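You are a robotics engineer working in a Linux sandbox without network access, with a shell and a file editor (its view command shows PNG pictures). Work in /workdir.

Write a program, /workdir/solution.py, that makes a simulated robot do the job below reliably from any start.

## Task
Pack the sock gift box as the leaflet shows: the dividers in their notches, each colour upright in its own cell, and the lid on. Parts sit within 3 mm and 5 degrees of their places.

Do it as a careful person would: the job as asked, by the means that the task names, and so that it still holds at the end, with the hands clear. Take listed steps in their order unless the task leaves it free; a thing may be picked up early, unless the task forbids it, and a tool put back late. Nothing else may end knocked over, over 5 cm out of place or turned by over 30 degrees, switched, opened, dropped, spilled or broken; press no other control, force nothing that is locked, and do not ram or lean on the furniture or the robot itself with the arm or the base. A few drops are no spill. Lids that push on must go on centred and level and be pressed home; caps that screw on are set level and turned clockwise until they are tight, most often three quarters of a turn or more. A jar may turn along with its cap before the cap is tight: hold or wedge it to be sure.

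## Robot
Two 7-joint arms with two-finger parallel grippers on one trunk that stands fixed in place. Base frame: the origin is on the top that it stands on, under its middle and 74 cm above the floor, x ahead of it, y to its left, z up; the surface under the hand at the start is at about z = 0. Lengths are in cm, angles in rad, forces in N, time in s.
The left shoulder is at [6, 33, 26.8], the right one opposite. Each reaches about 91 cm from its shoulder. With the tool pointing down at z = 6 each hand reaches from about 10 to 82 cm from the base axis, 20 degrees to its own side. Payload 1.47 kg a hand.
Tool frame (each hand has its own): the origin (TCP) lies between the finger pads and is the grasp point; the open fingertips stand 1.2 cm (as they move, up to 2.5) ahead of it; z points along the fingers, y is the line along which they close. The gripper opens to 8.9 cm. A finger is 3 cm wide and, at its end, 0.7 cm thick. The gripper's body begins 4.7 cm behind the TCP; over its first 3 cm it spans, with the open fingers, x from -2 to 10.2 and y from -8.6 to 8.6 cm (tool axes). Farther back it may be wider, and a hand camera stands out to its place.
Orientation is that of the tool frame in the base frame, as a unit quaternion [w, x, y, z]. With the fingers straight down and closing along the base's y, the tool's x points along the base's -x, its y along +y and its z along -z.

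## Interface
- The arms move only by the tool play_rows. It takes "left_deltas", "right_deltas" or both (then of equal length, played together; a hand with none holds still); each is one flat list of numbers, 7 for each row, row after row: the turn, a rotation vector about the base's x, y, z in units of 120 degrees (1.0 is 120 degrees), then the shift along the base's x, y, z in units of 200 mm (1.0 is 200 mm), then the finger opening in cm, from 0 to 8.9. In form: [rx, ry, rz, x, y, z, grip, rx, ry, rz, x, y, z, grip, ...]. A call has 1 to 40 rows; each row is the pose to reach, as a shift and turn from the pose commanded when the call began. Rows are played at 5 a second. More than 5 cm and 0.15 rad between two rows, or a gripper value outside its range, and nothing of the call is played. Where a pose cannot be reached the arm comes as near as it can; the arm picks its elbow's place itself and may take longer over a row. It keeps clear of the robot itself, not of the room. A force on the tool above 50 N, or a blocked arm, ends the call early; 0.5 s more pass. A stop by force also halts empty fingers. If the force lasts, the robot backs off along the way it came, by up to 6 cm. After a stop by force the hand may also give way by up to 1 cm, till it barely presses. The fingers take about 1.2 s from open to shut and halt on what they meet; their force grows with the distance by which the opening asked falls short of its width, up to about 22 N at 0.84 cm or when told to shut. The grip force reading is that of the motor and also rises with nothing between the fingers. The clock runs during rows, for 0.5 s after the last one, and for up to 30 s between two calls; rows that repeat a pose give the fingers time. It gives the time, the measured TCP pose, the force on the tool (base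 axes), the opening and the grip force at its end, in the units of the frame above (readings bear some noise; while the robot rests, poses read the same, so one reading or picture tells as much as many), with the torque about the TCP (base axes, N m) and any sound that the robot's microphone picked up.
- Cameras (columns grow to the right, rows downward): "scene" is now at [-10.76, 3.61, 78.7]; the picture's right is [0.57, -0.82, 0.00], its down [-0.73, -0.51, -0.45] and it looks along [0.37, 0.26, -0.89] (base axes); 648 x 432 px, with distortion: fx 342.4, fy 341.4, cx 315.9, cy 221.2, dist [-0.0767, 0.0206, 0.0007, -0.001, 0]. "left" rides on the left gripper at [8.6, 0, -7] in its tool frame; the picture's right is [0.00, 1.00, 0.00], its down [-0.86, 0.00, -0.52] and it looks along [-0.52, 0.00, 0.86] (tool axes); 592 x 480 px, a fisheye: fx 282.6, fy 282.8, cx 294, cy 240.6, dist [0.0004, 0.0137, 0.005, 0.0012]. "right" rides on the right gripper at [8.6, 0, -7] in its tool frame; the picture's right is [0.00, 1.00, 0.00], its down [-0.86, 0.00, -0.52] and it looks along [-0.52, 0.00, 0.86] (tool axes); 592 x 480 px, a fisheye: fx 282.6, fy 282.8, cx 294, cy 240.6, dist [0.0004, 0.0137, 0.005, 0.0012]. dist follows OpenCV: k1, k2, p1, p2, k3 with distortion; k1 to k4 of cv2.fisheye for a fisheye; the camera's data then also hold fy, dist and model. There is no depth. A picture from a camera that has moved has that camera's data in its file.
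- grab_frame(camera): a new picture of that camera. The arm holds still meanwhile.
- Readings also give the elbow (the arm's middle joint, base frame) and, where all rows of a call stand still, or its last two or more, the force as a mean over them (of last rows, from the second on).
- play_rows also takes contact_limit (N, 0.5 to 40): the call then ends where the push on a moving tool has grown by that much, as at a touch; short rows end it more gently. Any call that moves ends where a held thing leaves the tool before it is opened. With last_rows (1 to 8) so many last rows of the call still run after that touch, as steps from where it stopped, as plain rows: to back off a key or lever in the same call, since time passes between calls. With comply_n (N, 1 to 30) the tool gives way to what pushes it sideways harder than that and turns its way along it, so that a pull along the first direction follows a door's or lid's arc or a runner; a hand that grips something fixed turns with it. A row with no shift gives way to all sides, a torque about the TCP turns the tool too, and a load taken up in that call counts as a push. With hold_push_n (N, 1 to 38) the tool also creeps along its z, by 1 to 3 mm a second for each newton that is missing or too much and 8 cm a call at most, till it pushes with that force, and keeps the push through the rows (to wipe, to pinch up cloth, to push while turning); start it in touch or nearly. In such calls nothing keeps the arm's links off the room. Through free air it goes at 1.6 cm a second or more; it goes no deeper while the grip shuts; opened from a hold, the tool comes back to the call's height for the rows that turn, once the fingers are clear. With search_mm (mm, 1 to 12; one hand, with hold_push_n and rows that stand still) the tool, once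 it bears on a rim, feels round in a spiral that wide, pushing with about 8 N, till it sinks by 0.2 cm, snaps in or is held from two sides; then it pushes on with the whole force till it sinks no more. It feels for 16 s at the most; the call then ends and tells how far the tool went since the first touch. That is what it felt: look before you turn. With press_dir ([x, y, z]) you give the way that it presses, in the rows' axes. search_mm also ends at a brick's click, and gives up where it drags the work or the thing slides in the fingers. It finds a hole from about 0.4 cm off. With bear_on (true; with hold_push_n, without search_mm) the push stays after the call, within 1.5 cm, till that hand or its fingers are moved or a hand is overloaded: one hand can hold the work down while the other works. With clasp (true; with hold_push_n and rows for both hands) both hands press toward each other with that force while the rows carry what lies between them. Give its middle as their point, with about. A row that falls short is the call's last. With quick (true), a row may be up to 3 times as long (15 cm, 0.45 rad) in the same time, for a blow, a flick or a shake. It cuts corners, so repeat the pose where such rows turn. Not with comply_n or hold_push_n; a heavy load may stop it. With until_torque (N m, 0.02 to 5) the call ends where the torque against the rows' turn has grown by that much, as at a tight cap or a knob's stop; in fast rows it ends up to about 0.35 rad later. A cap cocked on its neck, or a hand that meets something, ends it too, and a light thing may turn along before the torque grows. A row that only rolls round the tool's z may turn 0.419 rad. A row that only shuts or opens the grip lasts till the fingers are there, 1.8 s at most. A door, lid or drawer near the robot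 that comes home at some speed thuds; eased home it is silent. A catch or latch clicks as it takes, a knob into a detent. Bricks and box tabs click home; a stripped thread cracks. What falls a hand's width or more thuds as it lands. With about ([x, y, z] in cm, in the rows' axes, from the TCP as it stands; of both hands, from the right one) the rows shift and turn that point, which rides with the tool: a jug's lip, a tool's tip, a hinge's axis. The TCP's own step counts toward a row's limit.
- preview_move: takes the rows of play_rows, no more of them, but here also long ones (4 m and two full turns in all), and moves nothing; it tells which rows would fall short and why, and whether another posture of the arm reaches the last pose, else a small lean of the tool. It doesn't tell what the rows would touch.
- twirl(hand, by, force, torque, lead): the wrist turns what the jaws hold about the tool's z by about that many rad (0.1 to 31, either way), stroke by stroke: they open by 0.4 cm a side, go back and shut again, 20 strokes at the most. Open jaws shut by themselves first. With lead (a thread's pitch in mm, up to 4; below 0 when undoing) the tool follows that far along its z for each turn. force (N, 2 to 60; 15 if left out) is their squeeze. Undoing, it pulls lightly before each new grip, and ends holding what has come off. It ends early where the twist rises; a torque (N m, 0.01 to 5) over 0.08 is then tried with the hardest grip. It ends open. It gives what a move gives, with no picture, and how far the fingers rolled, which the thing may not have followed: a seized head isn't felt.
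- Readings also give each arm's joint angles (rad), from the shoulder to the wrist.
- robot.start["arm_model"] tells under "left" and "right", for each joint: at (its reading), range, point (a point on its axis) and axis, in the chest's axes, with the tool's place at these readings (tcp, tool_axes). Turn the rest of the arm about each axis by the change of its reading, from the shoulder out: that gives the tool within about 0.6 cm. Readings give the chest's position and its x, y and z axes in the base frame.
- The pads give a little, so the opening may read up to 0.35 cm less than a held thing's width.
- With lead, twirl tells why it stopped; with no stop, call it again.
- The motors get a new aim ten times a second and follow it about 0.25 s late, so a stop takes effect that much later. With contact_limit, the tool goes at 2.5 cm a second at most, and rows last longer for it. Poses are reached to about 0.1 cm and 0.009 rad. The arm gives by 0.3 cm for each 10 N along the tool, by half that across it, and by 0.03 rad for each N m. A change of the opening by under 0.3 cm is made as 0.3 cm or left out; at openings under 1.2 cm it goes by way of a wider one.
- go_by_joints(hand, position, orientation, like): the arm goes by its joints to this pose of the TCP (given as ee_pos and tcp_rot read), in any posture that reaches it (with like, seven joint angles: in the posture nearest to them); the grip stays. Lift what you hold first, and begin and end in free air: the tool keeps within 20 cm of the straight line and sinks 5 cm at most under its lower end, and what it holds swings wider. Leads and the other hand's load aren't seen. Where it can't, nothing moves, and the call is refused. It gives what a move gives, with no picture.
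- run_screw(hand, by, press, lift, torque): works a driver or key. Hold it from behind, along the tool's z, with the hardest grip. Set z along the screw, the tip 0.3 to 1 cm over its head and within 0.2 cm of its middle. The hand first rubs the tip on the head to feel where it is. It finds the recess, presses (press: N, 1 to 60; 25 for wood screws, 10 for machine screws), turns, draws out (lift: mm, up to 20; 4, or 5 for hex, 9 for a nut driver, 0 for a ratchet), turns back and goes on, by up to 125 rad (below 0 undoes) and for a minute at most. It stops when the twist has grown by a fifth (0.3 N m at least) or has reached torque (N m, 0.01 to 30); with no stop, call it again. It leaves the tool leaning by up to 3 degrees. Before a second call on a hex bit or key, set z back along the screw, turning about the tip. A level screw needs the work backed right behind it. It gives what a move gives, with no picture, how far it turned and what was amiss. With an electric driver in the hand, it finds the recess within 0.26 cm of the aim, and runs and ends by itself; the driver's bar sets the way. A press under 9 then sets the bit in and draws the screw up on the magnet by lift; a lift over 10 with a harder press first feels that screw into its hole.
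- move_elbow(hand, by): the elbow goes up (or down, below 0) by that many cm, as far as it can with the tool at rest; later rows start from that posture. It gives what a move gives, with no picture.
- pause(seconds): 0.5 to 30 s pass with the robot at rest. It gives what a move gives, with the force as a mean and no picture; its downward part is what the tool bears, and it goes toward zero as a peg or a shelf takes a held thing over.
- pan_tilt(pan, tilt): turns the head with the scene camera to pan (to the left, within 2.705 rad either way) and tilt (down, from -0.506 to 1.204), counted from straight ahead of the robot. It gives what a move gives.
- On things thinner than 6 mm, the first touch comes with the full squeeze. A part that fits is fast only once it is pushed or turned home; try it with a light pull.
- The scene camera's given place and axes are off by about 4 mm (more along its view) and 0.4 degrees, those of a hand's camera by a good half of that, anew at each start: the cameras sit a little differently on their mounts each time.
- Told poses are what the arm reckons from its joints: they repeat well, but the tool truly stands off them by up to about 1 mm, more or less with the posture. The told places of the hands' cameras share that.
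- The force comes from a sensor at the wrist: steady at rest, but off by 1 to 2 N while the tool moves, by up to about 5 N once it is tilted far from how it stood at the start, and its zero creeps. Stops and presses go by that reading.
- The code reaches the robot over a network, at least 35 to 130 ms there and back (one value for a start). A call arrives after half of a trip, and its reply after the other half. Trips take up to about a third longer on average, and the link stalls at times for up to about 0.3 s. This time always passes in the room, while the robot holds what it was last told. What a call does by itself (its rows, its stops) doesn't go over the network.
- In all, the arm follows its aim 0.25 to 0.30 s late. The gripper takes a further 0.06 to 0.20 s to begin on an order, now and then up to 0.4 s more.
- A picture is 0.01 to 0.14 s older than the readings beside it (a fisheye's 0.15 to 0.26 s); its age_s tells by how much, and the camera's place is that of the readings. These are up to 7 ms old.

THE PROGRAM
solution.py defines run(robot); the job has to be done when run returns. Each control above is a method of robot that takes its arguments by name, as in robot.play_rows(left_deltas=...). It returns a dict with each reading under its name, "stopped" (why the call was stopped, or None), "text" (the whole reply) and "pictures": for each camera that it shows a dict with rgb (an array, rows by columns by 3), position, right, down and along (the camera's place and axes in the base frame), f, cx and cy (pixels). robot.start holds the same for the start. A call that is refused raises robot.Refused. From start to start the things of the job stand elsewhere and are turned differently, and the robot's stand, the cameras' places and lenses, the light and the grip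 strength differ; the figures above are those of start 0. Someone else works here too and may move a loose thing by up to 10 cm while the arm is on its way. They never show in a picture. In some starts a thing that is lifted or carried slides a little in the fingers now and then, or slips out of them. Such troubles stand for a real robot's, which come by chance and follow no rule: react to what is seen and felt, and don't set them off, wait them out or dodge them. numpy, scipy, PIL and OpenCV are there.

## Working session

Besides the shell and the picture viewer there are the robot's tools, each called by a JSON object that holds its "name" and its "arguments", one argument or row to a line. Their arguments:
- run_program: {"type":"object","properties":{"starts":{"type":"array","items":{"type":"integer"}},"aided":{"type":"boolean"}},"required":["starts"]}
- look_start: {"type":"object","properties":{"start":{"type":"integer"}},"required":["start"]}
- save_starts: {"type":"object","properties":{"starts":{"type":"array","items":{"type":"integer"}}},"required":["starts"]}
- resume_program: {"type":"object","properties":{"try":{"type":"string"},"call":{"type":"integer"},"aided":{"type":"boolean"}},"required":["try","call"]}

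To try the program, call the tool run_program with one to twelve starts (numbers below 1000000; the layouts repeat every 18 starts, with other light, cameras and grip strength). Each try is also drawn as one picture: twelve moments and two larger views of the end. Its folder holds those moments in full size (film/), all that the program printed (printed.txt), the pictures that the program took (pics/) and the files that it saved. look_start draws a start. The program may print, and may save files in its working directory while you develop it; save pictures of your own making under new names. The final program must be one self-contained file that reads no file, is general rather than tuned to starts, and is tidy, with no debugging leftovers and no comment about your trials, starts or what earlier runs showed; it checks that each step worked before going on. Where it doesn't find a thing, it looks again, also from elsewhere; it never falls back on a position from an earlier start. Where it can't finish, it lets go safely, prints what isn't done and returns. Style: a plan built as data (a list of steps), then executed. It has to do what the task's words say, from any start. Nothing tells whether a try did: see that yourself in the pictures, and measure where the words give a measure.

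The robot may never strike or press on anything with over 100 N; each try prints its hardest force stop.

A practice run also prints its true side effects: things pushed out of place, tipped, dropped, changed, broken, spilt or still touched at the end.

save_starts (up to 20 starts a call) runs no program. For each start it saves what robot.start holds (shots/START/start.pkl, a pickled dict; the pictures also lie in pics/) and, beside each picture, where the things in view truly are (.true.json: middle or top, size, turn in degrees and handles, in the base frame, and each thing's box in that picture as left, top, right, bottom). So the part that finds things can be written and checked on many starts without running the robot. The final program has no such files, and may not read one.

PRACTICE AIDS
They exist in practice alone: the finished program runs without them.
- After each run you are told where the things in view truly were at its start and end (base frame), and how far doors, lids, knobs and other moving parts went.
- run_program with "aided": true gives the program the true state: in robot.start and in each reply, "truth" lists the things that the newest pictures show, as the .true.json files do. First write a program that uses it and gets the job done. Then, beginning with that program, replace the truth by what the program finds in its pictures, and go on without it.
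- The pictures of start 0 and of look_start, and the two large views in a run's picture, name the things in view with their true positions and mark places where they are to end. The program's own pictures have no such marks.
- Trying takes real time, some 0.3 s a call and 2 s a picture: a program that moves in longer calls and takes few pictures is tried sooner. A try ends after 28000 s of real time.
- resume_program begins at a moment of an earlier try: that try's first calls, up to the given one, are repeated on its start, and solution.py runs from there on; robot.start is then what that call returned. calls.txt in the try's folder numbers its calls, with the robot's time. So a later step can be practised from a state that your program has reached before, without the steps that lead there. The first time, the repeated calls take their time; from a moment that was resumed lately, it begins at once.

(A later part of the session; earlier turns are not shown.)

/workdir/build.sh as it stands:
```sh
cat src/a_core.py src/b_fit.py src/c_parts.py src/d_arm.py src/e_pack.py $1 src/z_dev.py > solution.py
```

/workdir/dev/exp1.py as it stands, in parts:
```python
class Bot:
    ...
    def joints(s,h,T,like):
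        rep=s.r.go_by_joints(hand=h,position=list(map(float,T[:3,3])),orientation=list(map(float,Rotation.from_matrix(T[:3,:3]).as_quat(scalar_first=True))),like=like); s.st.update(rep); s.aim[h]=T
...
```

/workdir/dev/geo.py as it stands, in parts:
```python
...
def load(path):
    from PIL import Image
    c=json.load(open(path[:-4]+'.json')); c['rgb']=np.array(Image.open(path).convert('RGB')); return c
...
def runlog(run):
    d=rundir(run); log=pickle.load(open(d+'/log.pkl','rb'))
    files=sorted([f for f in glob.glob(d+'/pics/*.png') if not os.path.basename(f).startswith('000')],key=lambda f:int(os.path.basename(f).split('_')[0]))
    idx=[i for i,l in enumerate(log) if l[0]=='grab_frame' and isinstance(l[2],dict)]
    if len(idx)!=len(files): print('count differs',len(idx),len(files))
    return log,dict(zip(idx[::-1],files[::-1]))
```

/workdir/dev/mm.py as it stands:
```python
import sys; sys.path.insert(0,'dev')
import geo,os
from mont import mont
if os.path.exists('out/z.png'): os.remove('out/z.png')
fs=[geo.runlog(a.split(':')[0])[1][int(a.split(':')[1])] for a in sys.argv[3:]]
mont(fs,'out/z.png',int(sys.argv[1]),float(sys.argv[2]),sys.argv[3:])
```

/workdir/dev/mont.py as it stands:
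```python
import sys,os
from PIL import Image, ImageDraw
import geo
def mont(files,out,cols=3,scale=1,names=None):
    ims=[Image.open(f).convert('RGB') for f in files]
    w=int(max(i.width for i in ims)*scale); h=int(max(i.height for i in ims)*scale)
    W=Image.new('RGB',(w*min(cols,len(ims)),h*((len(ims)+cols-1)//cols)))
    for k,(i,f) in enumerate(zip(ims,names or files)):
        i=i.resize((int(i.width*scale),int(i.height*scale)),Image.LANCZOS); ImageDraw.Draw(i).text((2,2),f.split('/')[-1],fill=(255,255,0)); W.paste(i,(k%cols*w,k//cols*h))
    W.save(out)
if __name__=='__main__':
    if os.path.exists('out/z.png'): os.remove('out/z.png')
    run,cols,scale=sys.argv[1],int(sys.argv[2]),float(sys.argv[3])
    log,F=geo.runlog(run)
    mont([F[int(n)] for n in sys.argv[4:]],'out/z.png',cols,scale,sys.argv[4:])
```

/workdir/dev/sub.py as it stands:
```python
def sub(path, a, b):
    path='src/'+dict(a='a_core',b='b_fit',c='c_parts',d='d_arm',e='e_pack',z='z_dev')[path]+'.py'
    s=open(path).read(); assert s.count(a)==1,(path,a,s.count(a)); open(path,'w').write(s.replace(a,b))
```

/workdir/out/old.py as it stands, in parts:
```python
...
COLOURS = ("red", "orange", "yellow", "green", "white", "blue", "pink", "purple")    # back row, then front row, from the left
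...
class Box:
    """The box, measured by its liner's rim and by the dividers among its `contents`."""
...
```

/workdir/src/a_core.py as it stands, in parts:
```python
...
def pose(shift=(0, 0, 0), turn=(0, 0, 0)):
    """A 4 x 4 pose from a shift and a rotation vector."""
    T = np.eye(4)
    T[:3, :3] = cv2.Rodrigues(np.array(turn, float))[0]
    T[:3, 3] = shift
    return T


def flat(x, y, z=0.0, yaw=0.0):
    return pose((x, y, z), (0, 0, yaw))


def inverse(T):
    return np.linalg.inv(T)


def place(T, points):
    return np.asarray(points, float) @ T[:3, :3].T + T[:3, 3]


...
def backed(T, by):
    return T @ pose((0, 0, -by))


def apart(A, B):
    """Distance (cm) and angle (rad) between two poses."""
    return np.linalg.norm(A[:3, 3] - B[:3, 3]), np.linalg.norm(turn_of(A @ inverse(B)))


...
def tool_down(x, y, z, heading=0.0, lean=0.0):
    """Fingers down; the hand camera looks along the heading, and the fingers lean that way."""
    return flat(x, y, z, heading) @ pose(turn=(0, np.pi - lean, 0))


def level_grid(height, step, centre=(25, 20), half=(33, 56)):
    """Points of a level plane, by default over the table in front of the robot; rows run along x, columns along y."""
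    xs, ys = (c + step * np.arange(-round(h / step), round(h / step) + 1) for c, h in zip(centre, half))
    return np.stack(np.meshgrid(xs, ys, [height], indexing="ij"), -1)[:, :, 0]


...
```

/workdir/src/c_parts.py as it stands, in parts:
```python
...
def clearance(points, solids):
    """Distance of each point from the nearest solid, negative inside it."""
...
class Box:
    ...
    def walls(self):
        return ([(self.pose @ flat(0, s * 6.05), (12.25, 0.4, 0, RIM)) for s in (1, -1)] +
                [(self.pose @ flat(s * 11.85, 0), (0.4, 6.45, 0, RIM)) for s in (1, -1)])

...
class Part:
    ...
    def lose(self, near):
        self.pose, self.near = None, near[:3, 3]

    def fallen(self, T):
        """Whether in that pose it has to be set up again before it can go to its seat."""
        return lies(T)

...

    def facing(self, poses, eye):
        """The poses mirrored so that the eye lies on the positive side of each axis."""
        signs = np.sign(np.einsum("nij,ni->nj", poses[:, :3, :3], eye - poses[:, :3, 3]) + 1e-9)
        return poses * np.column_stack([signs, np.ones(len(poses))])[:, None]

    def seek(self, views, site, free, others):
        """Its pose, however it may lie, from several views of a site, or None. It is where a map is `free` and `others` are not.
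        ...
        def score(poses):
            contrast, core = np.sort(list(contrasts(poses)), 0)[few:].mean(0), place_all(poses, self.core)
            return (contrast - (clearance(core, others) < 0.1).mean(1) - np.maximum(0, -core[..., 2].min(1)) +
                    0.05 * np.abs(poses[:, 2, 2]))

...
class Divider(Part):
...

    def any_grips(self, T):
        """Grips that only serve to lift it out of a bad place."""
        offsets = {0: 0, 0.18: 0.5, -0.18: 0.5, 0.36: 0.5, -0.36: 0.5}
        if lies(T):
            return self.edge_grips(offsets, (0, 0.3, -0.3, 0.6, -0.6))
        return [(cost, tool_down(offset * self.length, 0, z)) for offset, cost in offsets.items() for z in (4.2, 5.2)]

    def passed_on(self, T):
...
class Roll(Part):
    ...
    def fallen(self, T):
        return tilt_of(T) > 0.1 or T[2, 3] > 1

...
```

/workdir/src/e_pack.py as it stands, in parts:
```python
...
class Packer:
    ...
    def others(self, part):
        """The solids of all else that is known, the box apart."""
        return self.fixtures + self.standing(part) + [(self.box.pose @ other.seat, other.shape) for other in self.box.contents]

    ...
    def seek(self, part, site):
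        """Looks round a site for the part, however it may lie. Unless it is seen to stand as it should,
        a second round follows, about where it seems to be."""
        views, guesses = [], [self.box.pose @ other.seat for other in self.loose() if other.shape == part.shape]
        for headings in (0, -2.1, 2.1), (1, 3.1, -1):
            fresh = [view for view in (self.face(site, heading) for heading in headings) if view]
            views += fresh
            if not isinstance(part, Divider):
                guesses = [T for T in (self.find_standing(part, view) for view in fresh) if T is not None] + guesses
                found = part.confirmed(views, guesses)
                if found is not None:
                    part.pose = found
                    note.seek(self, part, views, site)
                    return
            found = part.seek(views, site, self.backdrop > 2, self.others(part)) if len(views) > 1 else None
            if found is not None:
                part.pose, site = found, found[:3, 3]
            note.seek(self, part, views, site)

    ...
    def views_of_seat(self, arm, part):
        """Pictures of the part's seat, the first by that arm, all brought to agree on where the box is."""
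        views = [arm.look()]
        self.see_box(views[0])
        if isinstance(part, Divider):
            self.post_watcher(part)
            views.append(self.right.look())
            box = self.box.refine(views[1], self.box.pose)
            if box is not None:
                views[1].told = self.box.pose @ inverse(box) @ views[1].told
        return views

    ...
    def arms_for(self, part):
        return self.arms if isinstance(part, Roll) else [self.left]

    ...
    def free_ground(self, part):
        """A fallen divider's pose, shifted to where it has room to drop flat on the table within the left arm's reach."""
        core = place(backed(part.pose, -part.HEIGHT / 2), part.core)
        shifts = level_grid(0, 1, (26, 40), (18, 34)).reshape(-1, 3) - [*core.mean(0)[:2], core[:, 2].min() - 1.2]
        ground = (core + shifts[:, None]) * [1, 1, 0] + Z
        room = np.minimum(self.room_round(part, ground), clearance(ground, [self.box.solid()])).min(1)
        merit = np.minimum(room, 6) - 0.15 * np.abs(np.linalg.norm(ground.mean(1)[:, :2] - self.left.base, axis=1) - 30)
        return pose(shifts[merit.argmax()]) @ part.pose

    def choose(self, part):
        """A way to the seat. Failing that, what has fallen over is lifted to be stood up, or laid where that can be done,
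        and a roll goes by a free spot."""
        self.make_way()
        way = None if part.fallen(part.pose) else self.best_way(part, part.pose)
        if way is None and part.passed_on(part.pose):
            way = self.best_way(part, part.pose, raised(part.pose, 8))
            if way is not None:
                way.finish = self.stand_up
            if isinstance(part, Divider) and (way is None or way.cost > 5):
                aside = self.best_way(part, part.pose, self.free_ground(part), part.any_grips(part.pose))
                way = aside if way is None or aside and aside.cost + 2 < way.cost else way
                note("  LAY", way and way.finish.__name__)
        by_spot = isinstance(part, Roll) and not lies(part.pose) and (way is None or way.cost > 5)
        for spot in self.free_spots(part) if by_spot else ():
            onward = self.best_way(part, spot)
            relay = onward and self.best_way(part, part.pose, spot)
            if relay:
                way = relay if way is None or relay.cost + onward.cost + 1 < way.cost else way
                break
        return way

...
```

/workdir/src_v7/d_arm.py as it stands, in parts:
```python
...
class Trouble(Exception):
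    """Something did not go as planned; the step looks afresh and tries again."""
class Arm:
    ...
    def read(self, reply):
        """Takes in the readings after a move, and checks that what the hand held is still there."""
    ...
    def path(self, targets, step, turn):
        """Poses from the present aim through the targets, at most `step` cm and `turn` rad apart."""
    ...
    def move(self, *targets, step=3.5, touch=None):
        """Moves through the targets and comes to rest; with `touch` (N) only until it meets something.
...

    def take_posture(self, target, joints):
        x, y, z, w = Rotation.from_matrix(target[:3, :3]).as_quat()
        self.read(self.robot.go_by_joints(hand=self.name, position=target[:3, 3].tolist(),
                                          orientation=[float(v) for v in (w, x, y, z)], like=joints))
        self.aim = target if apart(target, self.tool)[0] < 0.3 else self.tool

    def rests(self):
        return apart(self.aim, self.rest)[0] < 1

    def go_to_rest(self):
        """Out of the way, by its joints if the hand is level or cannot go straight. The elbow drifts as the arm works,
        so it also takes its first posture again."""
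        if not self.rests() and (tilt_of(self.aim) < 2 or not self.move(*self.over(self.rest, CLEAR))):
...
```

```bash
cd /workdir; python - <<'E'
import sys; sys.path.insert(0,'dev')
import geo
for r,a,b in (('33_71',320,335),('33_66',583,598),('33_62',568,594),('33_67',554,590)):
    log,F=geo.runlog(r); print(r,[i for i in F if a<=i<=b][::-1])
E
```

```text
33_71 [320, 328, 331, 334]
33_66 [583, 587, 593, 597]
33_62 [568, 578, 584, 593]
33_67 [554, 558, 565, 568, 577, 583, 590]
```

```bash
cd /workdir; python - <<'E'
import sys,glob,pickle,os
for d in sorted(glob.glob('runs/0[123]*')):
    if not os.path.exists(d+'/log.pkl'): continue
    log=pickle.load(open(d+'/log.pkl','rb'))
    for i,(n,kw,r) in enumerate(log):
        if n=='go_by_joints' and (not isinstance(r,dict) or kw['like'][0]==1.14):
            j=i-1
            while not(isinstance(log[j][2],dict) and 'left_ee_pos' in log[j][2]): j-=1
            p=log[j][2]; h=kw['hand']
            print(d[5:],i,h,p[h+'_ee_pos'],p[h+'_joint angles'],'L',p['left_ee_pos'],'->',(r[h+'_joint angles'],round(r['time']-p['time'],1)) if isinstance(r,dict) else r[:60])
E
python dev/mm.py 3 0.8 33_71:328 33_71:331 33_66:587 33_66:593 33_62:584 33_62:593
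```

```text
022_start24 198 right [36.88, -41.28, 28.01] [-0.19, -0.545, -0.058, 2.389, -0.031, 1.297, 0.03] L [11.19, 62.49, 22.0] -> ([2.44, 1.101, -1.663, 2.67, -0.22, -1.353, 1.185], 4.4)
022_start29 294 right [36.93, -41.27, 28.07] [-0.171, -0.546, -0.072, 2.389, -0.038, 1.297, 0.04] L [11.24, 62.52, 22.01] -> ([2.44, 1.101, -1.662, 2.67, -0.213, -1.354, 1.187], 4.4)
022_start32 184 right [36.92, -41.2, 27.94] [-0.215, -0.539, -0.038, 2.389, -0.017, 1.297, 0.016] L [11.22, 62.54, 22.04] -> ([2.449, 1.094, -1.665, 2.672, -0.22, -1.342, 1.18], 5.1)
022_start32 197 right [36.92, -41.26, 28.07] [-0.241, -0.546, -0.017, 2.391, -0.009, 1.293, 0.012] L [11.2, 62.53, 22.01] -> ([2.443, 1.1, -1.663, 2.67, -0.216, -1.347, 1.182], 5.4)
025_start27 284 right [36.91, -41.28, 28.0] [-0.183, -0.543, -0.063, 2.389, -0.033, 1.297, 0.031] L [11.23, 62.52, 21.97] -> ([2.435, 1.103, -1.644, 2.674, -0.201, -1.356, 1.18], 4.6)
025_start27 326 right [36.87, -41.26, 28.01] [-0.283, -0.545, 0.014, 2.391, 0.012, 1.295, -0.009] L [11.23, 62.51, 21.96] -> ([2.429, 1.1, -1.641, 2.67, -0.201, -1.365, 1.173], 5.1)
025_start29 270 right [36.91, -41.32, 27.99] [-0.26, -0.543, -0.003, 2.391, 0.002, 1.293, -0.005] L [11.19, 62.52, 22.02] -> ([2.433, 1.1, -1.644, 2.672, -0.202, -1.36, 1.175], 4.2)
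025_start49 293 right [36.94, -41.27, 27.95] [-0.175, -0.545, -0.07, 2.391, -0.038, 1.293, 0.037] L [11.16, 62.52, 21.98] -> ([2.435, 1.103, -1.648, 2.672, -0.202, -1.356, 1.176], 6.0)
025_start51 140 right [36.88, -41.29, 28.01] [-0.262, -0.548, -0.002, 2.395, 0.002, 1.292, -0.002] L [11.19, 62.57, 22.01] -> ([2.436, 1.101, -1.649, 2.672, -0.209, -1.353, 1.183], 4.4)
025_start51 262 right [36.89, -41.25, 27.95] [-0.227, -0.541, -0.026, 2.389, -0.014, 1.297, 0.014] L [11.23, 62.53, 21.99] -> ([2.438, 1.101, -1.646, 2.672, -0.202, -1.353, 1.18], 4.7)
025_start51 277 right [36.84, -41.28, 28.06] [-0.237, -0.548, -0.021, 2.393, -0.009, 1.295, 0.01] L [11.22, 62.53, 22.02] -> ([2.436, 1.101, -1.642, 2.674, -0.197, -1.354, 1.176], 4.2)
025_start51 450 right [36.9, -41.27, 27.98] [-0.298, -0.545, 0.031, 2.393, 0.014, 1.293, -0.017] L [11.2, 62.53, 22.05] -> ([2.435, 1.103, -1.639, 2.672, -0.192, -1.356, 1.176], 4.6)
025_start52 123 right [36.93, -41.28, 28.04] [-0.255, -0.545, -0.007, 2.393, -0.002, 1.292, 0.0] L [11.23, 62.53, 22.01] -> ([2.438, 1.101, -1.648, 2.672, -0.206, -1.353, 1.182], 4.9)
025_start52 321 right [36.89, -41.28, 28.02] [-0.255, -0.548, -0.005, 2.395, -0.003, 1.292, 0.005] L [11.22, 62.48, 21.94] -> ([2.436, 1.098, -1.646, 2.672, -0.204, -1.353, 1.176], 4.5)
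026_start32 123 right [36.91, -41.24, 28.02] [-0.222, -0.545, -0.033, 2.391, -0.014, 1.295, 0.01] L [11.23, 62.58, 22.0] -> ([2.433, 1.101, -1.646, 2.672, -0.204, -1.358, 1.178], 4.5)
026_start32 222 right [36.93, -41.24, 28.0] [-0.22, -0.541, -0.031, 2.389, -0.021, 1.297, 0.023] L [11.23, 62.6, 22.01] -> ([2.433, 1.1, -1.642, 2.672, -0.201, -1.36, 1.178], 4.5)
026_start50 124 right [36.93, -41.31, 28.0] [-0.241, -0.541, -0.017, 2.389, -0.009, 1.297, 0.01] L [11.25, 62.52, 21.94] -> ([2.431, 1.103, -1.644, 2.67, -0.204, -1.36, 1.183], 5.7)
026_start53 343 right [36.82, -41.25, 28.01] [-0.159, -0.555, -0.084, 2.4, -0.044, 1.29, 0.038] L [11.2, 62.53, 22.02] -> ([-0.159, -0.555, -0.084, 2.398, -0.044, 1.29, 0.038], 0.6)
026_start53 455 right [36.93, -41.23, 28.0] [-0.272, -0.541, 0.012, 2.389, 0.003, 1.295, -0.002] L [11.21, 62.54, 21.97] -> ([2.428, 1.1, -1.642, 2.669, -0.204, -1.363, 1.178], 4.7)
026_start55 118 right [36.9, -41.28, 28.05] [-0.26, -0.548, -0.002, 2.393, 0.0, 1.292, -0.002] L [11.22, 62.57, 22.03] -> ([2.438, 1.098, -1.644, 2.674, -0.199, -1.351, 1.176], 5.4)
026_start55 247 right [36.89, -41.27, 27.95] [-0.206, -0.543, -0.045, 2.391, -0.023, 1.295, 0.023] L [11.21, 62.56, 22.03] -> ([2.438, 1.098, -1.646, 2.674, -0.202, -1.354, 1.176], 4.4)
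026_start58 227 right [36.92, -41.29, 28.03] [-0.206, -0.543, -0.045, 2.389, -0.021, 1.297, 0.019] L [11.22, 62.5, 21.98] -> ([2.431, 1.098, -1.637, 2.672, -0.194, -1.36, 1.176], 4.3)
026_start58 314 right [36.86, -41.29, 28.04] [-0.201, -0.548, -0.047, 2.393, -0.031, 1.295, 0.033] L [11.2, 62.61, 22.0] -> ([2.436, 1.101, -1.644, 2.672, -0.197, -1.354, 1.178], 5.1)
026_start60 232 right [36.93, -41.25, 27.99] [-0.255, -0.545, -0.007, 2.391, 0.0, 1.293, 0.002] L [11.2, 62.51, 21.98] -> ([2.433, 1.096, -1.642, 2.672, -0.202, -1.36, 1.175], 4.8)
026_start61 118 right [36.93, -41.28, 28.0] [-0.22, -0.546, -0.037, 2.393, -0.014, 1.292, 0.014] L [11.2, 62.52, 22.0] -> ([2.438, 1.105, -1.642, 2.674, -0.194, -1.354, 1.178], 5.0)
026_start61 133 right [36.86, -41.31, 28.05] [-0.25, -0.546, -0.012, 2.391, -0.005, 1.295, 0.003] L [11.24, 62.52, 22.02] -> ([2.436, 1.1, -1.648, 2.674, -0.204, -1.356, 1.176], 5.1)
026_start61 197 right [36.9, -41.24, 28.02] [-0.278, -0.543, 0.014, 2.389, 0.007, 1.297, -0.005] L [11.21, 62.51, 22.0] -> ([2.433, 1.101, -1.641, 2.674, -0.197, -1.358, 1.173], 4.2)
026_start61 212 right [36.84, -41.27, 28.0] [-0.253, -0.545, -0.005, 2.391, -0.005, 1.295, 0.005] L [11.25, 62.46, 22.02] -> ([2.438, 1.098, -1.648, 2.674, -0.206, -1.354, 1.173], 4.6)
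026_start61 262 right [36.88, -41.32, 28.01] [-0.248, -0.543, -0.012, 2.389, -0.005, 1.295, 0.005] L [11.2, 62.56, 21.99] -> ([2.435, 1.1, -1.644, 2.672, -0.202, -1.358, 1.182], 5.0)
026_start61 390 right [36.88, -41.33, 28.01] [-0.168, -0.546, -0.079, 2.391, -0.038, 1.295, 0.037] L [11.23, 62.56, 21.99] -> ([2.436, 1.1, -1.639, 2.674, -0.192, -1.356, 1.173], 4.3)
027_start20 89 right [36.94, -41.27, 27.99] [-0.251, -0.541, -0.007, 2.389, -0.007, 1.295, 0.003] L [11.19, 62.52, 21.99] -> ([2.433, 1.1, -1.637, 2.674, -0.19, -1.358, 1.173], 4.2)
027_start20 408 right [36.87, -41.2, 28.0] [-0.178, -0.546, -0.065, 2.391, -0.035, 1.297, 0.035] L [11.24, 62.52, 21.97] -> ([2.435, 1.101, -1.641, 2.672, -0.197, -1.358, 1.178], 4.2)
027_start38 140 right [36.89, -41.29, 28.0] [-0.234, -0.545, -0.023, 2.391, -0.012, 1.293, 0.012] L [11.25, 62.54, 21.97] -> ([2.433, 1.1, -1.648, 2.672, -0.206, -1.36, 1.18], 4.7)
027_start40 204 right [36.92, -41.25, 27.98] [-0.206, -0.545, -0.045, 2.393, -0.024, 1.293, 0.024] L [11.24, 62.64, 21.97] -> ([2.433, 1.098, -1.644, 2.672, -0.202, -1.358, 1.178], 4.2)
027_start42 122 right [36.87, -41.3, 28.0] [-0.227, -0.546, -0.028, 2.393, -0.016, 1.293, 0.017] L [11.2, 62.56, 22.02] -> ([2.433, 1.1, -1.641, 2.67, -0.199, -1.356, 1.175], 4.6)
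027_start53 95 right [36.92, -41.27, 27.98] [-0.257, -0.545, -0.005, 2.395, 0.0, 1.292, -0.003] L [11.2, 62.54, 22.03] -> ([2.433, 1.101, -1.642, 2.672, -0.197, -1.358, 1.176], 4.4)
027_start53 173 right [36.89, -41.27, 27.96] [-0.246, -0.545, -0.014, 2.393, -0.003, 1.293, 0.003] L [11.23, 62.54, 22.02] -> ([2.438, 1.101, -1.648, 2.672, -0.204, -1.353, 1.18], 5.3)
027_start56 215 right [36.9, -41.35, 27.97] [-0.192, -0.545, -0.059, 2.393, -0.028, 1.293, 0.024] L [11.21, 62.52, 22.0] -> ([2.436, 1.1, -1.648, 2.672, -0.208, -1.354, 1.18], 4.3)
027_start57 90 right [36.95, -41.31, 27.98] [-0.311, -0.543, 0.038, 2.391, 0.023, 1.295, -0.021] L [11.22, 62.5, 22.0] -> ([2.435, 1.101, -1.644, 2.674, -0.201, -1.36, 1.18], 4.1)
027_start57 105 right [36.88, -41.34, 27.99] [-0.269, -0.543, 0.003, 2.391, 0.003, 1.295, -0.009] L [11.18, 62.52, 22.05] -> ([2.44, 1.103, -1.648, 2.674, -0.201, -1.353, 1.175], 4.8)
027_start57 258 right [36.94, -41.23, 28.01] [-0.278, -0.539, 0.014, 2.388, 0.007, 1.299, -0.003] L [11.21, 62.53, 21.96] -> ([2.433, 1.103, -1.646, 2.672, -0.204, -1.358, 1.185], 5.1)
027_start57 273 right [36.88, -41.32, 28.04] [-0.269, -0.543, 0.003, 2.391, 0.003, 1.295, -0.005] L [11.22, 62.49, 22.0] -> ([2.433, 1.101, -1.641, 2.672, -0.195, -1.358, 1.173], 4.8)
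027_start58 232 right [36.93, -41.21, 27.98] [-0.241, -0.546, -0.016, 2.393, -0.007, 1.292, 0.012] L [11.19, 62.56, 22.06] -> ([2.429, 1.098, -1.641, 2.67, -0.199, -1.363, 1.175], 4.4)
033_start62 373 right [36.91, -41.23, 28.03] [-0.382, -0.552, 0.098, 2.393, 0.052, 1.293, -0.052] L [11.21, 62.56, 21.99] -> ([2.433, 1.103, -1.644, 2.67, -0.201, -1.358, 1.176], 4.5)
033_start67 458 right [36.91, -41.24, 28.0] [-0.272, -0.543, 0.01, 2.389, 0.003, 1.297, -0.003] L [11.2, 62.47, 21.98] -> it found no way there; nothing moved
033_start67 462 right [36.91, -41.24, 28.0] [-0.272, -0.543, 0.01, 2.389, 0.003, 1.297, -0.003] L [11.2, 62.47, 21.98] -> it found no way there; nothing moved
033_start67 594 right [36.9, -41.3, 28.09] [-0.248, -0.546, -0.014, 2.391, -0.003, 1.293, 0.0] L [11.17, 62.52, 21.99] -> it found no way there; nothing moved
```

View /workdir/out/z.png

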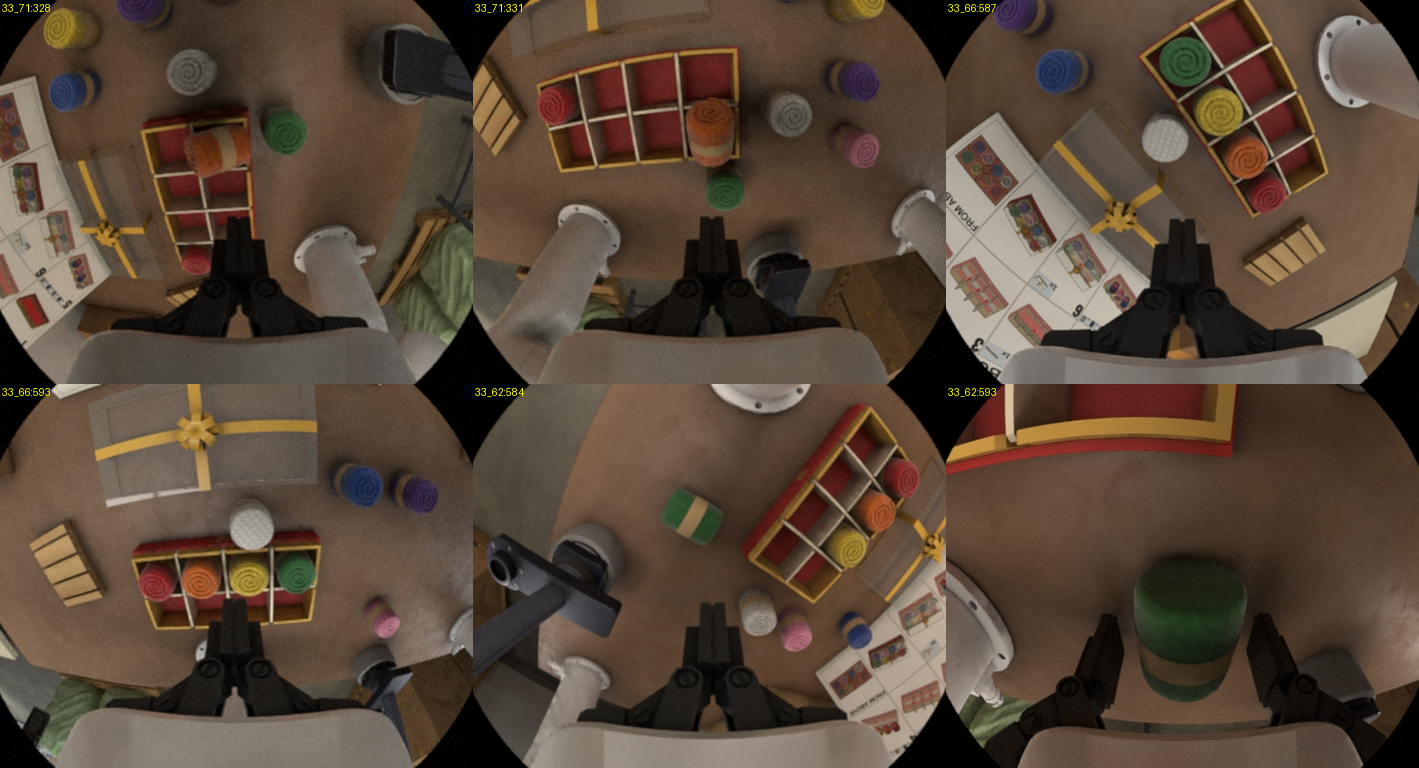

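```bash
cd /workdir; cp -r src src_v8; cat > solution.py <<'E'
import numpy as np
def run(robot):
    q=[-0.3820514243700897, 0.595009839529386, 0.38205142437008976, 0.5950098395293858]
    like=[1.14, 0, 0, 2.4, 0, -0.9, 0]
    rest=dict(hand='right',position=[36.9,-41.3,28.0],orientation=[0,0.992,-0.13,0],like=[-0.248,-0.546,-0.014,2.391,-0.003,1.293,0.0])
    def go(tag,**kw):
        try:
            r=robot.go_by_joints(**kw); print(tag,'ok',r['right_ee_pos'],r['right_joint angles'],r['stopped']); return True
        except robot.Refused as e: print(tag,'refused',e); return False
    for tag,p,lk in (('same',[27,14.04,32.5],like),('high',[27,14.04,38],like),('low',[27,14.04,28],like),('far',[32,10,32.5],like),('like2',[27,14.04,32.5],[2.43,1.1,-1.64,2.67,-0.2,-1.36,1.18]),('nolike',[27,14.04,32.5],None),('right',[27,5,32.5],like)):
        if go(tag,hand='right',position=p,orientation=q,**({'like':lk} if lk else {})): go(' back',**rest)
    for p in ([30,-10,33],[30,0,33],[28,10,33]):
        go('via',**dict(rest,position=p))
        if go(' then',hand='right',position=[27,14.04,32.5],orientation=q,like=like): go(' back',**rest)
E
```

```text
(no output)
```

{"name": "resume_program", "arguments": {
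  "try": "033_start67",
  "call": 450
}}

```text
start 67: the program ran to its end; ended at 984 s after 22 calls; force stops 0; side effects: none; picture: runs/034_start67/film.png
truly, at the start (base frame, cm): sock box middle [25.5, 28.3, 2.2], turned -84.0 degrees; long divider middle [33.7, 56.6, 3.1], turned -84.0 degrees; short divider middle [23.5, 55.6, 3.1], turned -84.0 degrees; short divider middle [26.9, 55.9, 3.1], turned -84.0 degrees; short divider middle [30.3, 56.3, 3.1], turned -84.0 degrees; red sock roll middle [33.8, -10.5, 3.1], turned -83.0 degrees; orange sock roll middle [22.6, -9.6, 3.1], turned -13.0 degrees; yellow sock roll middle [41.2, -3.0, 3.1], turned 0.0 degrees; green sock roll middle [15.7, 5.6, 3.1], turned 81.0 degrees; white sock roll middle [26.4, 7.3, 3.1], turned 80.0 degrees; blue sock roll middle [40.1, 9.5, 3.1], turned 150.0 degrees; pink sock roll middle [18.7, -1.6, 3.1], turned 169.0 degrees; purple sock roll middle [32.9, -2.8, 3.1], turned -105.0 degrees; sock box lid middle [43.7, 28.2, 3.2], turned -90.0 degrees; slotted block middle [28.6, 56.1, 1.2], turned -84.0 degrees; leaflet middle [61.7, 25.1, 13.3], turned -91.0 degrees
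truly, at the end (base frame, cm): sock box middle [25.0, 28.3, 2.2], turned -88.0 degrees; long divider middle [25.1, 28.3, 2.3], turned 92.0 degrees; short divider middle [25.1, 28.3, 2.3], turned -178.0 degrees; short divider middle [24.9, 34.1, 2.3], turned -178.0 degrees; short divider middle [25.2, 22.5, 2.3], turned -178.0 degrees; red sock roll middle [27.7, 37.1, 3.5], turned -83.0 degrees; orange sock roll middle [27.9, 31.3, 3.5], turned 7.0 degrees; yellow sock roll middle [27.9, 25.5, 3.5], turned 31.0 degrees; green sock roll middle [28.2, 19.7, 3.5], turned 67.0 degrees; white sock roll middle [31.6, 9.0, 2.4], turned 18.0 degrees; blue sock roll middle [40.1, 9.5, 3.1], turned 150.0 degrees; pink sock roll middle [18.7, -1.6, 3.1], turned 169.0 degrees; purple sock roll middle [32.9, -2.8, 3.1], turned -105.0 degrees; sock box lid middle [43.7, 28.2, 3.2], turned -90.0 degrees; slotted block middle [28.6, 56.1, 1.2], turned -85.0 degrees; taped stock carton middle [58.0, -26.0, 6.5], turned -88.0 degrees
same ok [26.96, 14.05, 32.51] [1.084, 0.131, 0.079, 2.702, 0.019, -1.262, -0.017] None
 back ok [36.85, -41.37, 27.99] [-0.237, -0.545, -0.023, 2.393, -0.01, 1.295, 0.005] None
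high ok [26.94, 14.06, 37.98] [2.503, 1.1, -1.873, 2.625, -0.41, -1.276, 1.29] None
 back ok [36.84, -41.3, 28.0] [-0.244, -0.548, -0.014, 2.395, -0.009, 1.293, 0.003] None
low refused it found no way there; nothing moved
far ok [31.94, 9.96, 32.44] [2.742, -1.182, -1.443, 2.752, 0.148, -1.211, -1.239] None
 back ok [36.87, -41.24, 27.99] [-0.241, -0.545, -0.016, 2.391, -0.01, 1.295, 0.014] None
like2 ok [26.96, 14.0, 32.51] [2.436, 1.1, -1.644, 2.674, -0.199, -1.354, 1.176] None
 back ok [36.87, -41.3, 28.05] [-0.236, -0.546, -0.023, 2.391, -0.012, 1.295, 0.003] None
nolike ok [26.98, 14.03, 32.46] [-0.168, -1.215, 1.326, 2.63, 2.941, 0.822, -1.84] None
 back ok [36.83, -41.31, 28.0] [-0.246, -0.543, -0.014, 2.391, -0.007, 1.297, 0.002] None
right ok [27.0, 5.0, 32.48] [0.201, -1.014, 0.925, 2.894, 2.805, 0.808, -2.135] None
 back ok [36.86, -41.36, 27.94] [-0.239, -0.545, -0.021, 2.393, -0.01, 1.293, 0.007] None
via ok [30.07, -10.07, 33.03] [-0.094, -0.653, 0.611, 2.201, 0.36, 1.503, 0.653] None
 then ok [26.97, 14.07, 32.5] [2.431, 1.101, -1.642, 2.67, -0.202, -1.361, 1.178] None
 back ok [36.88, -41.3, 27.97] [-0.243, -0.543, -0.019, 2.391, -0.007, 1.295, 0.003] None
via ok [30.01, -0.08, 32.99] [-0.15, -0.429, 0.885, 1.99, 0.332, 1.442, 0.904] None
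 then ok [26.96, 14.07, 32.49] [2.438, 1.096, -1.644, 2.672, -0.201, -1.353, 1.176] None
 back ok [36.88, -41.32, 27.96] [-0.239, -0.545, -0.021, 2.395, -0.009, 1.292, 0.009] None
via ok [28.01, 10.0, 32.97] [-0.92, -1.094, 1.134, 1.644, 1.03, 1.918, 0.637] None
 then ok [27.04, 14.0, 32.49] [2.433, 1.101, -1.642, 2.672, -0.199, -1.356, 1.176] None
 back ok [36.83, -41.27, 28.04] [-0.239, -0.548, -0.019, 2.395, -0.009, 1.293, 0.005] None
```

```bash
cd /workdir; python - <<'E'
exec(open('dev/sub.py').read())
sub('d','''    def take_posture(self, target, joints):
        x, y, z, w = Rotation.from_matrix(target[:3, :3]).as_quat()
        self.read(self.robot.go_by_joints(hand=self.name, position=target[:3, 3].tolist(),
                                          orientation=[float(v) for v in (w, x, y, z)], like=joints))
        self.aim = target if apart(target, self.tool)[0] < 0.3 else self.tool
''','''    def take_posture(self, target, joints):
        """Goes by its joints. Where the robot finds no way, it first goes straight for a part of it."""
        x, y, z, w = Rotation.from_matrix(target[:3, :3]).as_quat().tolist()
        for _ in range(3):
            try:
                self.read(self.robot.go_by_joints(hand=self.name, position=target[:3, 3].tolist(), orientation=[w, x, y, z], like=joints))
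                self.aim = target if apart(target, self.tool)[0] < 0.3 else self.tool
                return
            except self.robot.Refused:
                self.move(flat(*0.4 * (target - self.aim)[:2, 3], 2) @ self.aim)
        raise Trouble(f"the {self.name} arm finds no way into its posture")
''')
sub('e','[1.14, 0, 0, 2.4, 0, -0.9, 0]','[2.4, 1.1, -1.6, 2.7, -0.2, -1.4, 1.2]')
sub('e','''        """A fallen divider's pose, shifted to where it has room to drop flat on the table within the left arm's reach."""
        core = place(backed(part.pose, -part.HEIGHT / 2), part.core)
        shifts = level_grid(0, 1, (26, 40), (18, 34)).reshape(-1, 3) - [*core.mean(0)[:2], core[:, 2].min() - 1.2]
''','''        """A fallen part's pose, shifted to where it has room to drop flat on the table within easy reach."""
        core = place(backed(part.pose, -part.HEIGHT / 2), part.core)
        shifts = level_grid(0, 1, (26, 30), (18, 44)).reshape(-1, 3) - [*core.mean(0)[:2], core[:, 2].min() - max(1.2, part.shape[2])]
''')
sub('e','''        merit = np.minimum(room, 6) - 0.15 * np.abs(np.linalg.norm(ground.mean(1)[:, :2] - self.left.base, axis=1) - 30)
        return pose(shifts[merit.argmax()]) @ part.pose
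''','''        stretch = [np.abs(np.linalg.norm(ground.mean(1)[:, :2] - arm.base, axis=1) - np.mean(arm.reach)) for arm in self.arms_for(part)]
        return pose(shifts[(np.minimum(room, 6) - 0.15 * np.max(stretch, 0)).argmax()]) @ part.pose
''')
sub('e','''            if isinstance(part, Divider) and (way is None or way.cost > 5):''','''            if not isinstance(part, Lid) and (way is None or way.cost > 5):''')
sub('e','''        if isinstance(part, Divider):
            part.lose(way.spot)
''','''        if isinstance(part, Divider) or part.fallen(way.spot):
            part.lose(way.spot)
''')
sub('c','''    def facing(self, poses, eye):
        """Also spun''','''    def any_grips(self, T):
        """Grips that only serve to lift it out of a bad place: from straight above, across its middle."""
        middle, heading = place(T, self.HEIGHT / 2 * Z), np.arctan2(T[1, 2], T[0, 2])
        return [(cost, inverse(T) @ tool_down(*middle + up * Z, heading + turn)) for up, cost in ((0.7, 0), (1.5, 1)) for turn in (0, np.pi)]

    def facing(self, poses, eye):
        """Also spun''')
sub('c','''(clearance(core, others) < 0.1).mean(1)''','''(clearance(core, others) < max(0.1, self.shape[2] - 0.4)).mean(1)''')
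sub('e','''            found = part.seek(views, site, self.backdrop > 2, self.others(part)) if len(views) > 1 else None''','''            others = self.others(part) + (self.box.walls() if isinstance(part, Roll) else [])
            found = part.seek(views, site, self.backdrop > 2, others) if len(views) > 1 else None''')
E
sh build.sh; cat dev/tseek.py; cat dev/bad.py; cat dev/mk.sh; cat dev/drop.py
```

```text
# replay recorded 3D seeks:  tseek.py PATTERN [name filter]
exec(open('dev/lib.py').read())
import glob,pickle
def mk(name):
    return Divider(name,np.eye(4),23.5 if 'long' in name else 11.9) if 'divider' in name else Lid(name,np.eye(4)) if name=='lid' else Roll(name.split()[0],np.eye(4))
def cases(pat,flt=''):
    for f in sorted(glob.glob(f'runs/{pat}/seeks.pkl')):
        d=os.path.dirname(f); R=None; seen=set(); prev=0
        for s in pickle.load(open(f,'rb')):
            lo,prev=prev,s['i']
            if flt not in s['name']: continue
            R=R or Run(d[6:8]+'_'+d.split('start')[1])
            ok=lambda i: R.cam(i)!='scene' and abs(R.tool(i)[2,3]-21)<.3 and R.reading(i)[R.cam(i)+'_grip_width']<.1
            idx=[i for i in sorted(R.F) if i<=s['i'] and ok(i)][-s['n']:] if 'n' in s else [i for i in sorted(R.F) if lo<i<=s['i'] and ok(i) and i>s['i']-25][-3:]
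            T={tuple(t['centre']):t for i in idx for t in R.log[i][2].get('truth',[]) if s['name'].replace(' roll','') in t['name']}
            oth=s['others']
            T=[t for t in T.values() if 'divider' not in t['name'] or clearance(np.array([t['centre']]),oth[3:])[0]>.15]
            t=min(T,key=lambda t:np.linalg.norm(np.subtract(t['centre'],s['site'])[:2])) if T else None
            key=(s['name'],tuple(np.round(t['centre'])) if t else None,tuple(np.round(np.array(s['site'][:2])/8)),len(idx))
            if key in seen or len(idx)<2: continue
            seen.add(key); yield d[5:],R,s,idx,t
def fmt(d,s,idx,t,P,part):
    pass
if __name__=='__main__':
    for d,R,s,idx,t in cases(*sys.argv[1:]):
        part=mk(s['name']); note.r=type('L',(),dict(_log=[0]))(); note.lines=[]
        bd=(cv2.imread(R.dir+'/backdrop.png',0)[::-1,::-1].astype(float)-128)/20
        t0=time.time(); P=part.seek([R.view(i) for i in idx],s['site'],bd>2,s['others'])
        c=None if P is None else place(P,[0,0,dict(Divider=1.9,Roll=3.1,Lid=3.2)[type(part).__name__]])
        L=[l.split() for l in note.lines]
        print(d[1:3]+d[9:],s['i'],s['name'][:5],len(idx),' '.join(l[2] for l in L),'d%.0f'%np.linalg.norm(np.subtract(t['centre'],s['site'])[:2]) if t else '','T',t and (t['centre'][2],t['tilt']),None if P is None else (np.round(c-(t['centre'] if t else 0),1).tolist(),round(np.degrees(tilt_of(P)))),flush=True)
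import sys,re
n=0
for l in sys.stdin:
    m=re.search(r'T \(([-\d.]+), (\d+)\) \(\[(.*)\], (\d+)\)',l); d=re.search(r' d(\d+) ',l)
    if m and max(abs(float(x)) for x in m[3].split(','))<=.25 and abs(int(m[2])-int(m[4]))<5: n+=1
    elif l.strip().endswith('None') and (not d or int(d[1])>22): pass
    else: print(l,end='')
print('good',n)
# build with emulated drops: sh dev/mk.sh "{4:(1,.5)}"
sh build.sh; cat dev/drop.py >> solution.py; echo "note.hook = _Dropper($1); note.limit = ${2:-1500}" >> solution.py


# ---- development only: emulated drops
class _Dropper:
    """groups: list of (indices to choose from, how many, share of drops that come in the lift)"""
    def __init__(s, groups): s.groups, s.plan, s.n, s.last = groups, None, 0, None
    def __call__(s, r, name, kw):
        if s.plan is None:
            g = np.random.default_rng(int(abs(r.start['left_ee_pos'][0] * 1000 + r.start['right_ee_pos'][1] * 77777)) + int(r.start['pictures']['scene']['rgb'].sum()))
            s.plan = {int(i): ((0, g.uniform(.65, 1)) if g.random() < p else (1, g.uniform(.05, .95))) for idx, n, p in s.groups for i in g.choice(idx, n, False)}
            note('DROPS', s.plan)
        if name != 'play_rows': return None
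        p = note.packer
        for arm in p.arms:
            key = arm.name + '_deltas'
            if key in kw and arm.holding:
                i = p.parts.index(arm.holding)
                if s.last is not p.way: s.last, s.n = p.way, -1
                s.n += 1
                if i in s.plan and s.n >= s.plan[i][0]:
                    rows = np.reshape(kw[key], (-1, 7)).copy()
                    k = int(s.plan.pop(i)[1] * (len(rows) - 3))
                    rows = rows[:k + 3]; rows[k:, 6] = min(arm.width + 2.5, 8.9)
                    r.play_rows(**{key: rows.ravel().tolist()})
                    r.pause(seconds=1)
                    rep = r.play_rows(**{key: [0, 0, 0, 0, 0, 0, 0] * 2})
                    note('DROP', arm.holding.name, s.n, k, rep[arm.name + '_ee_pos'])
                    return dict(rep, stopped='left the tool')
```

```bash
cd /workdir; python - <<'E'
s=open('dev/tseek.py').read()
s=s.replace("bd>2,s['others'])","bd>2,s['others']+(B.walls() if isinstance(part,Roll) and not os.environ.get('NOW') else []))").replace("        t0=time.time();","        B=Box(); B.pose=s['box']; t0=time.time();")
s=s.replace("if flt not in s['name']: continue","if (flt not in s['name']) if flt!='ROLL' else s['name'].split()[0] not in COLOURS: continue")
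open('dev/tseek.py','w').write(s)
E
(SOL=out/old.py NOW=1 timeout 560 python dev/tseek.py '0[123]*' ROLL > out/o1.txt 2>&1 &); timeout 560 python dev/tseek.py '0[123]*' ROLL > out/o2.txt 2>&1; sleep 10; python dev/bad.py < out/o1.txt; python dev/bad.py < out/o2.txt
```

```text
[ WARN:0@0.626] global loadsave.cpp:275 findDecoder imread_('runs/017_start6/backdrop.png'): can't open/read file: check file path/integrity
Traceback (most recent call last):
  File "/workdir/dev/tseek.py", line 27, in <module>
    bd=(cv2.imread(R.dir+'/backdrop.png',0)[::-1,::-1].astype(float)-128)/20
        ~~~~~~~~~~~~~~~~~~~~~~~~~~~~~~~~~~~^^^^^^^^^^^
TypeError: 'NoneType' object is not subscriptable
good 0
[ WARN:0@1.095] global loadsave.cpp:275 findDecoder imread_('runs/017_start6/backdrop.png'): can't open/read file: check file path/integrity
Traceback (most recent call last):
  File "/workdir/dev/tseek.py", line 27, in <module>
    bd=(cv2.imread(R.dir+'/backdrop.png',0)[::-1,::-1].astype(float)-128)/20
        ~~~~~~~~~~~~~~~~~~~~~~~~~~~~~~~~~~~^^^^^^^^^^^
TypeError: 'NoneType' object is not subscriptable
good 0
```

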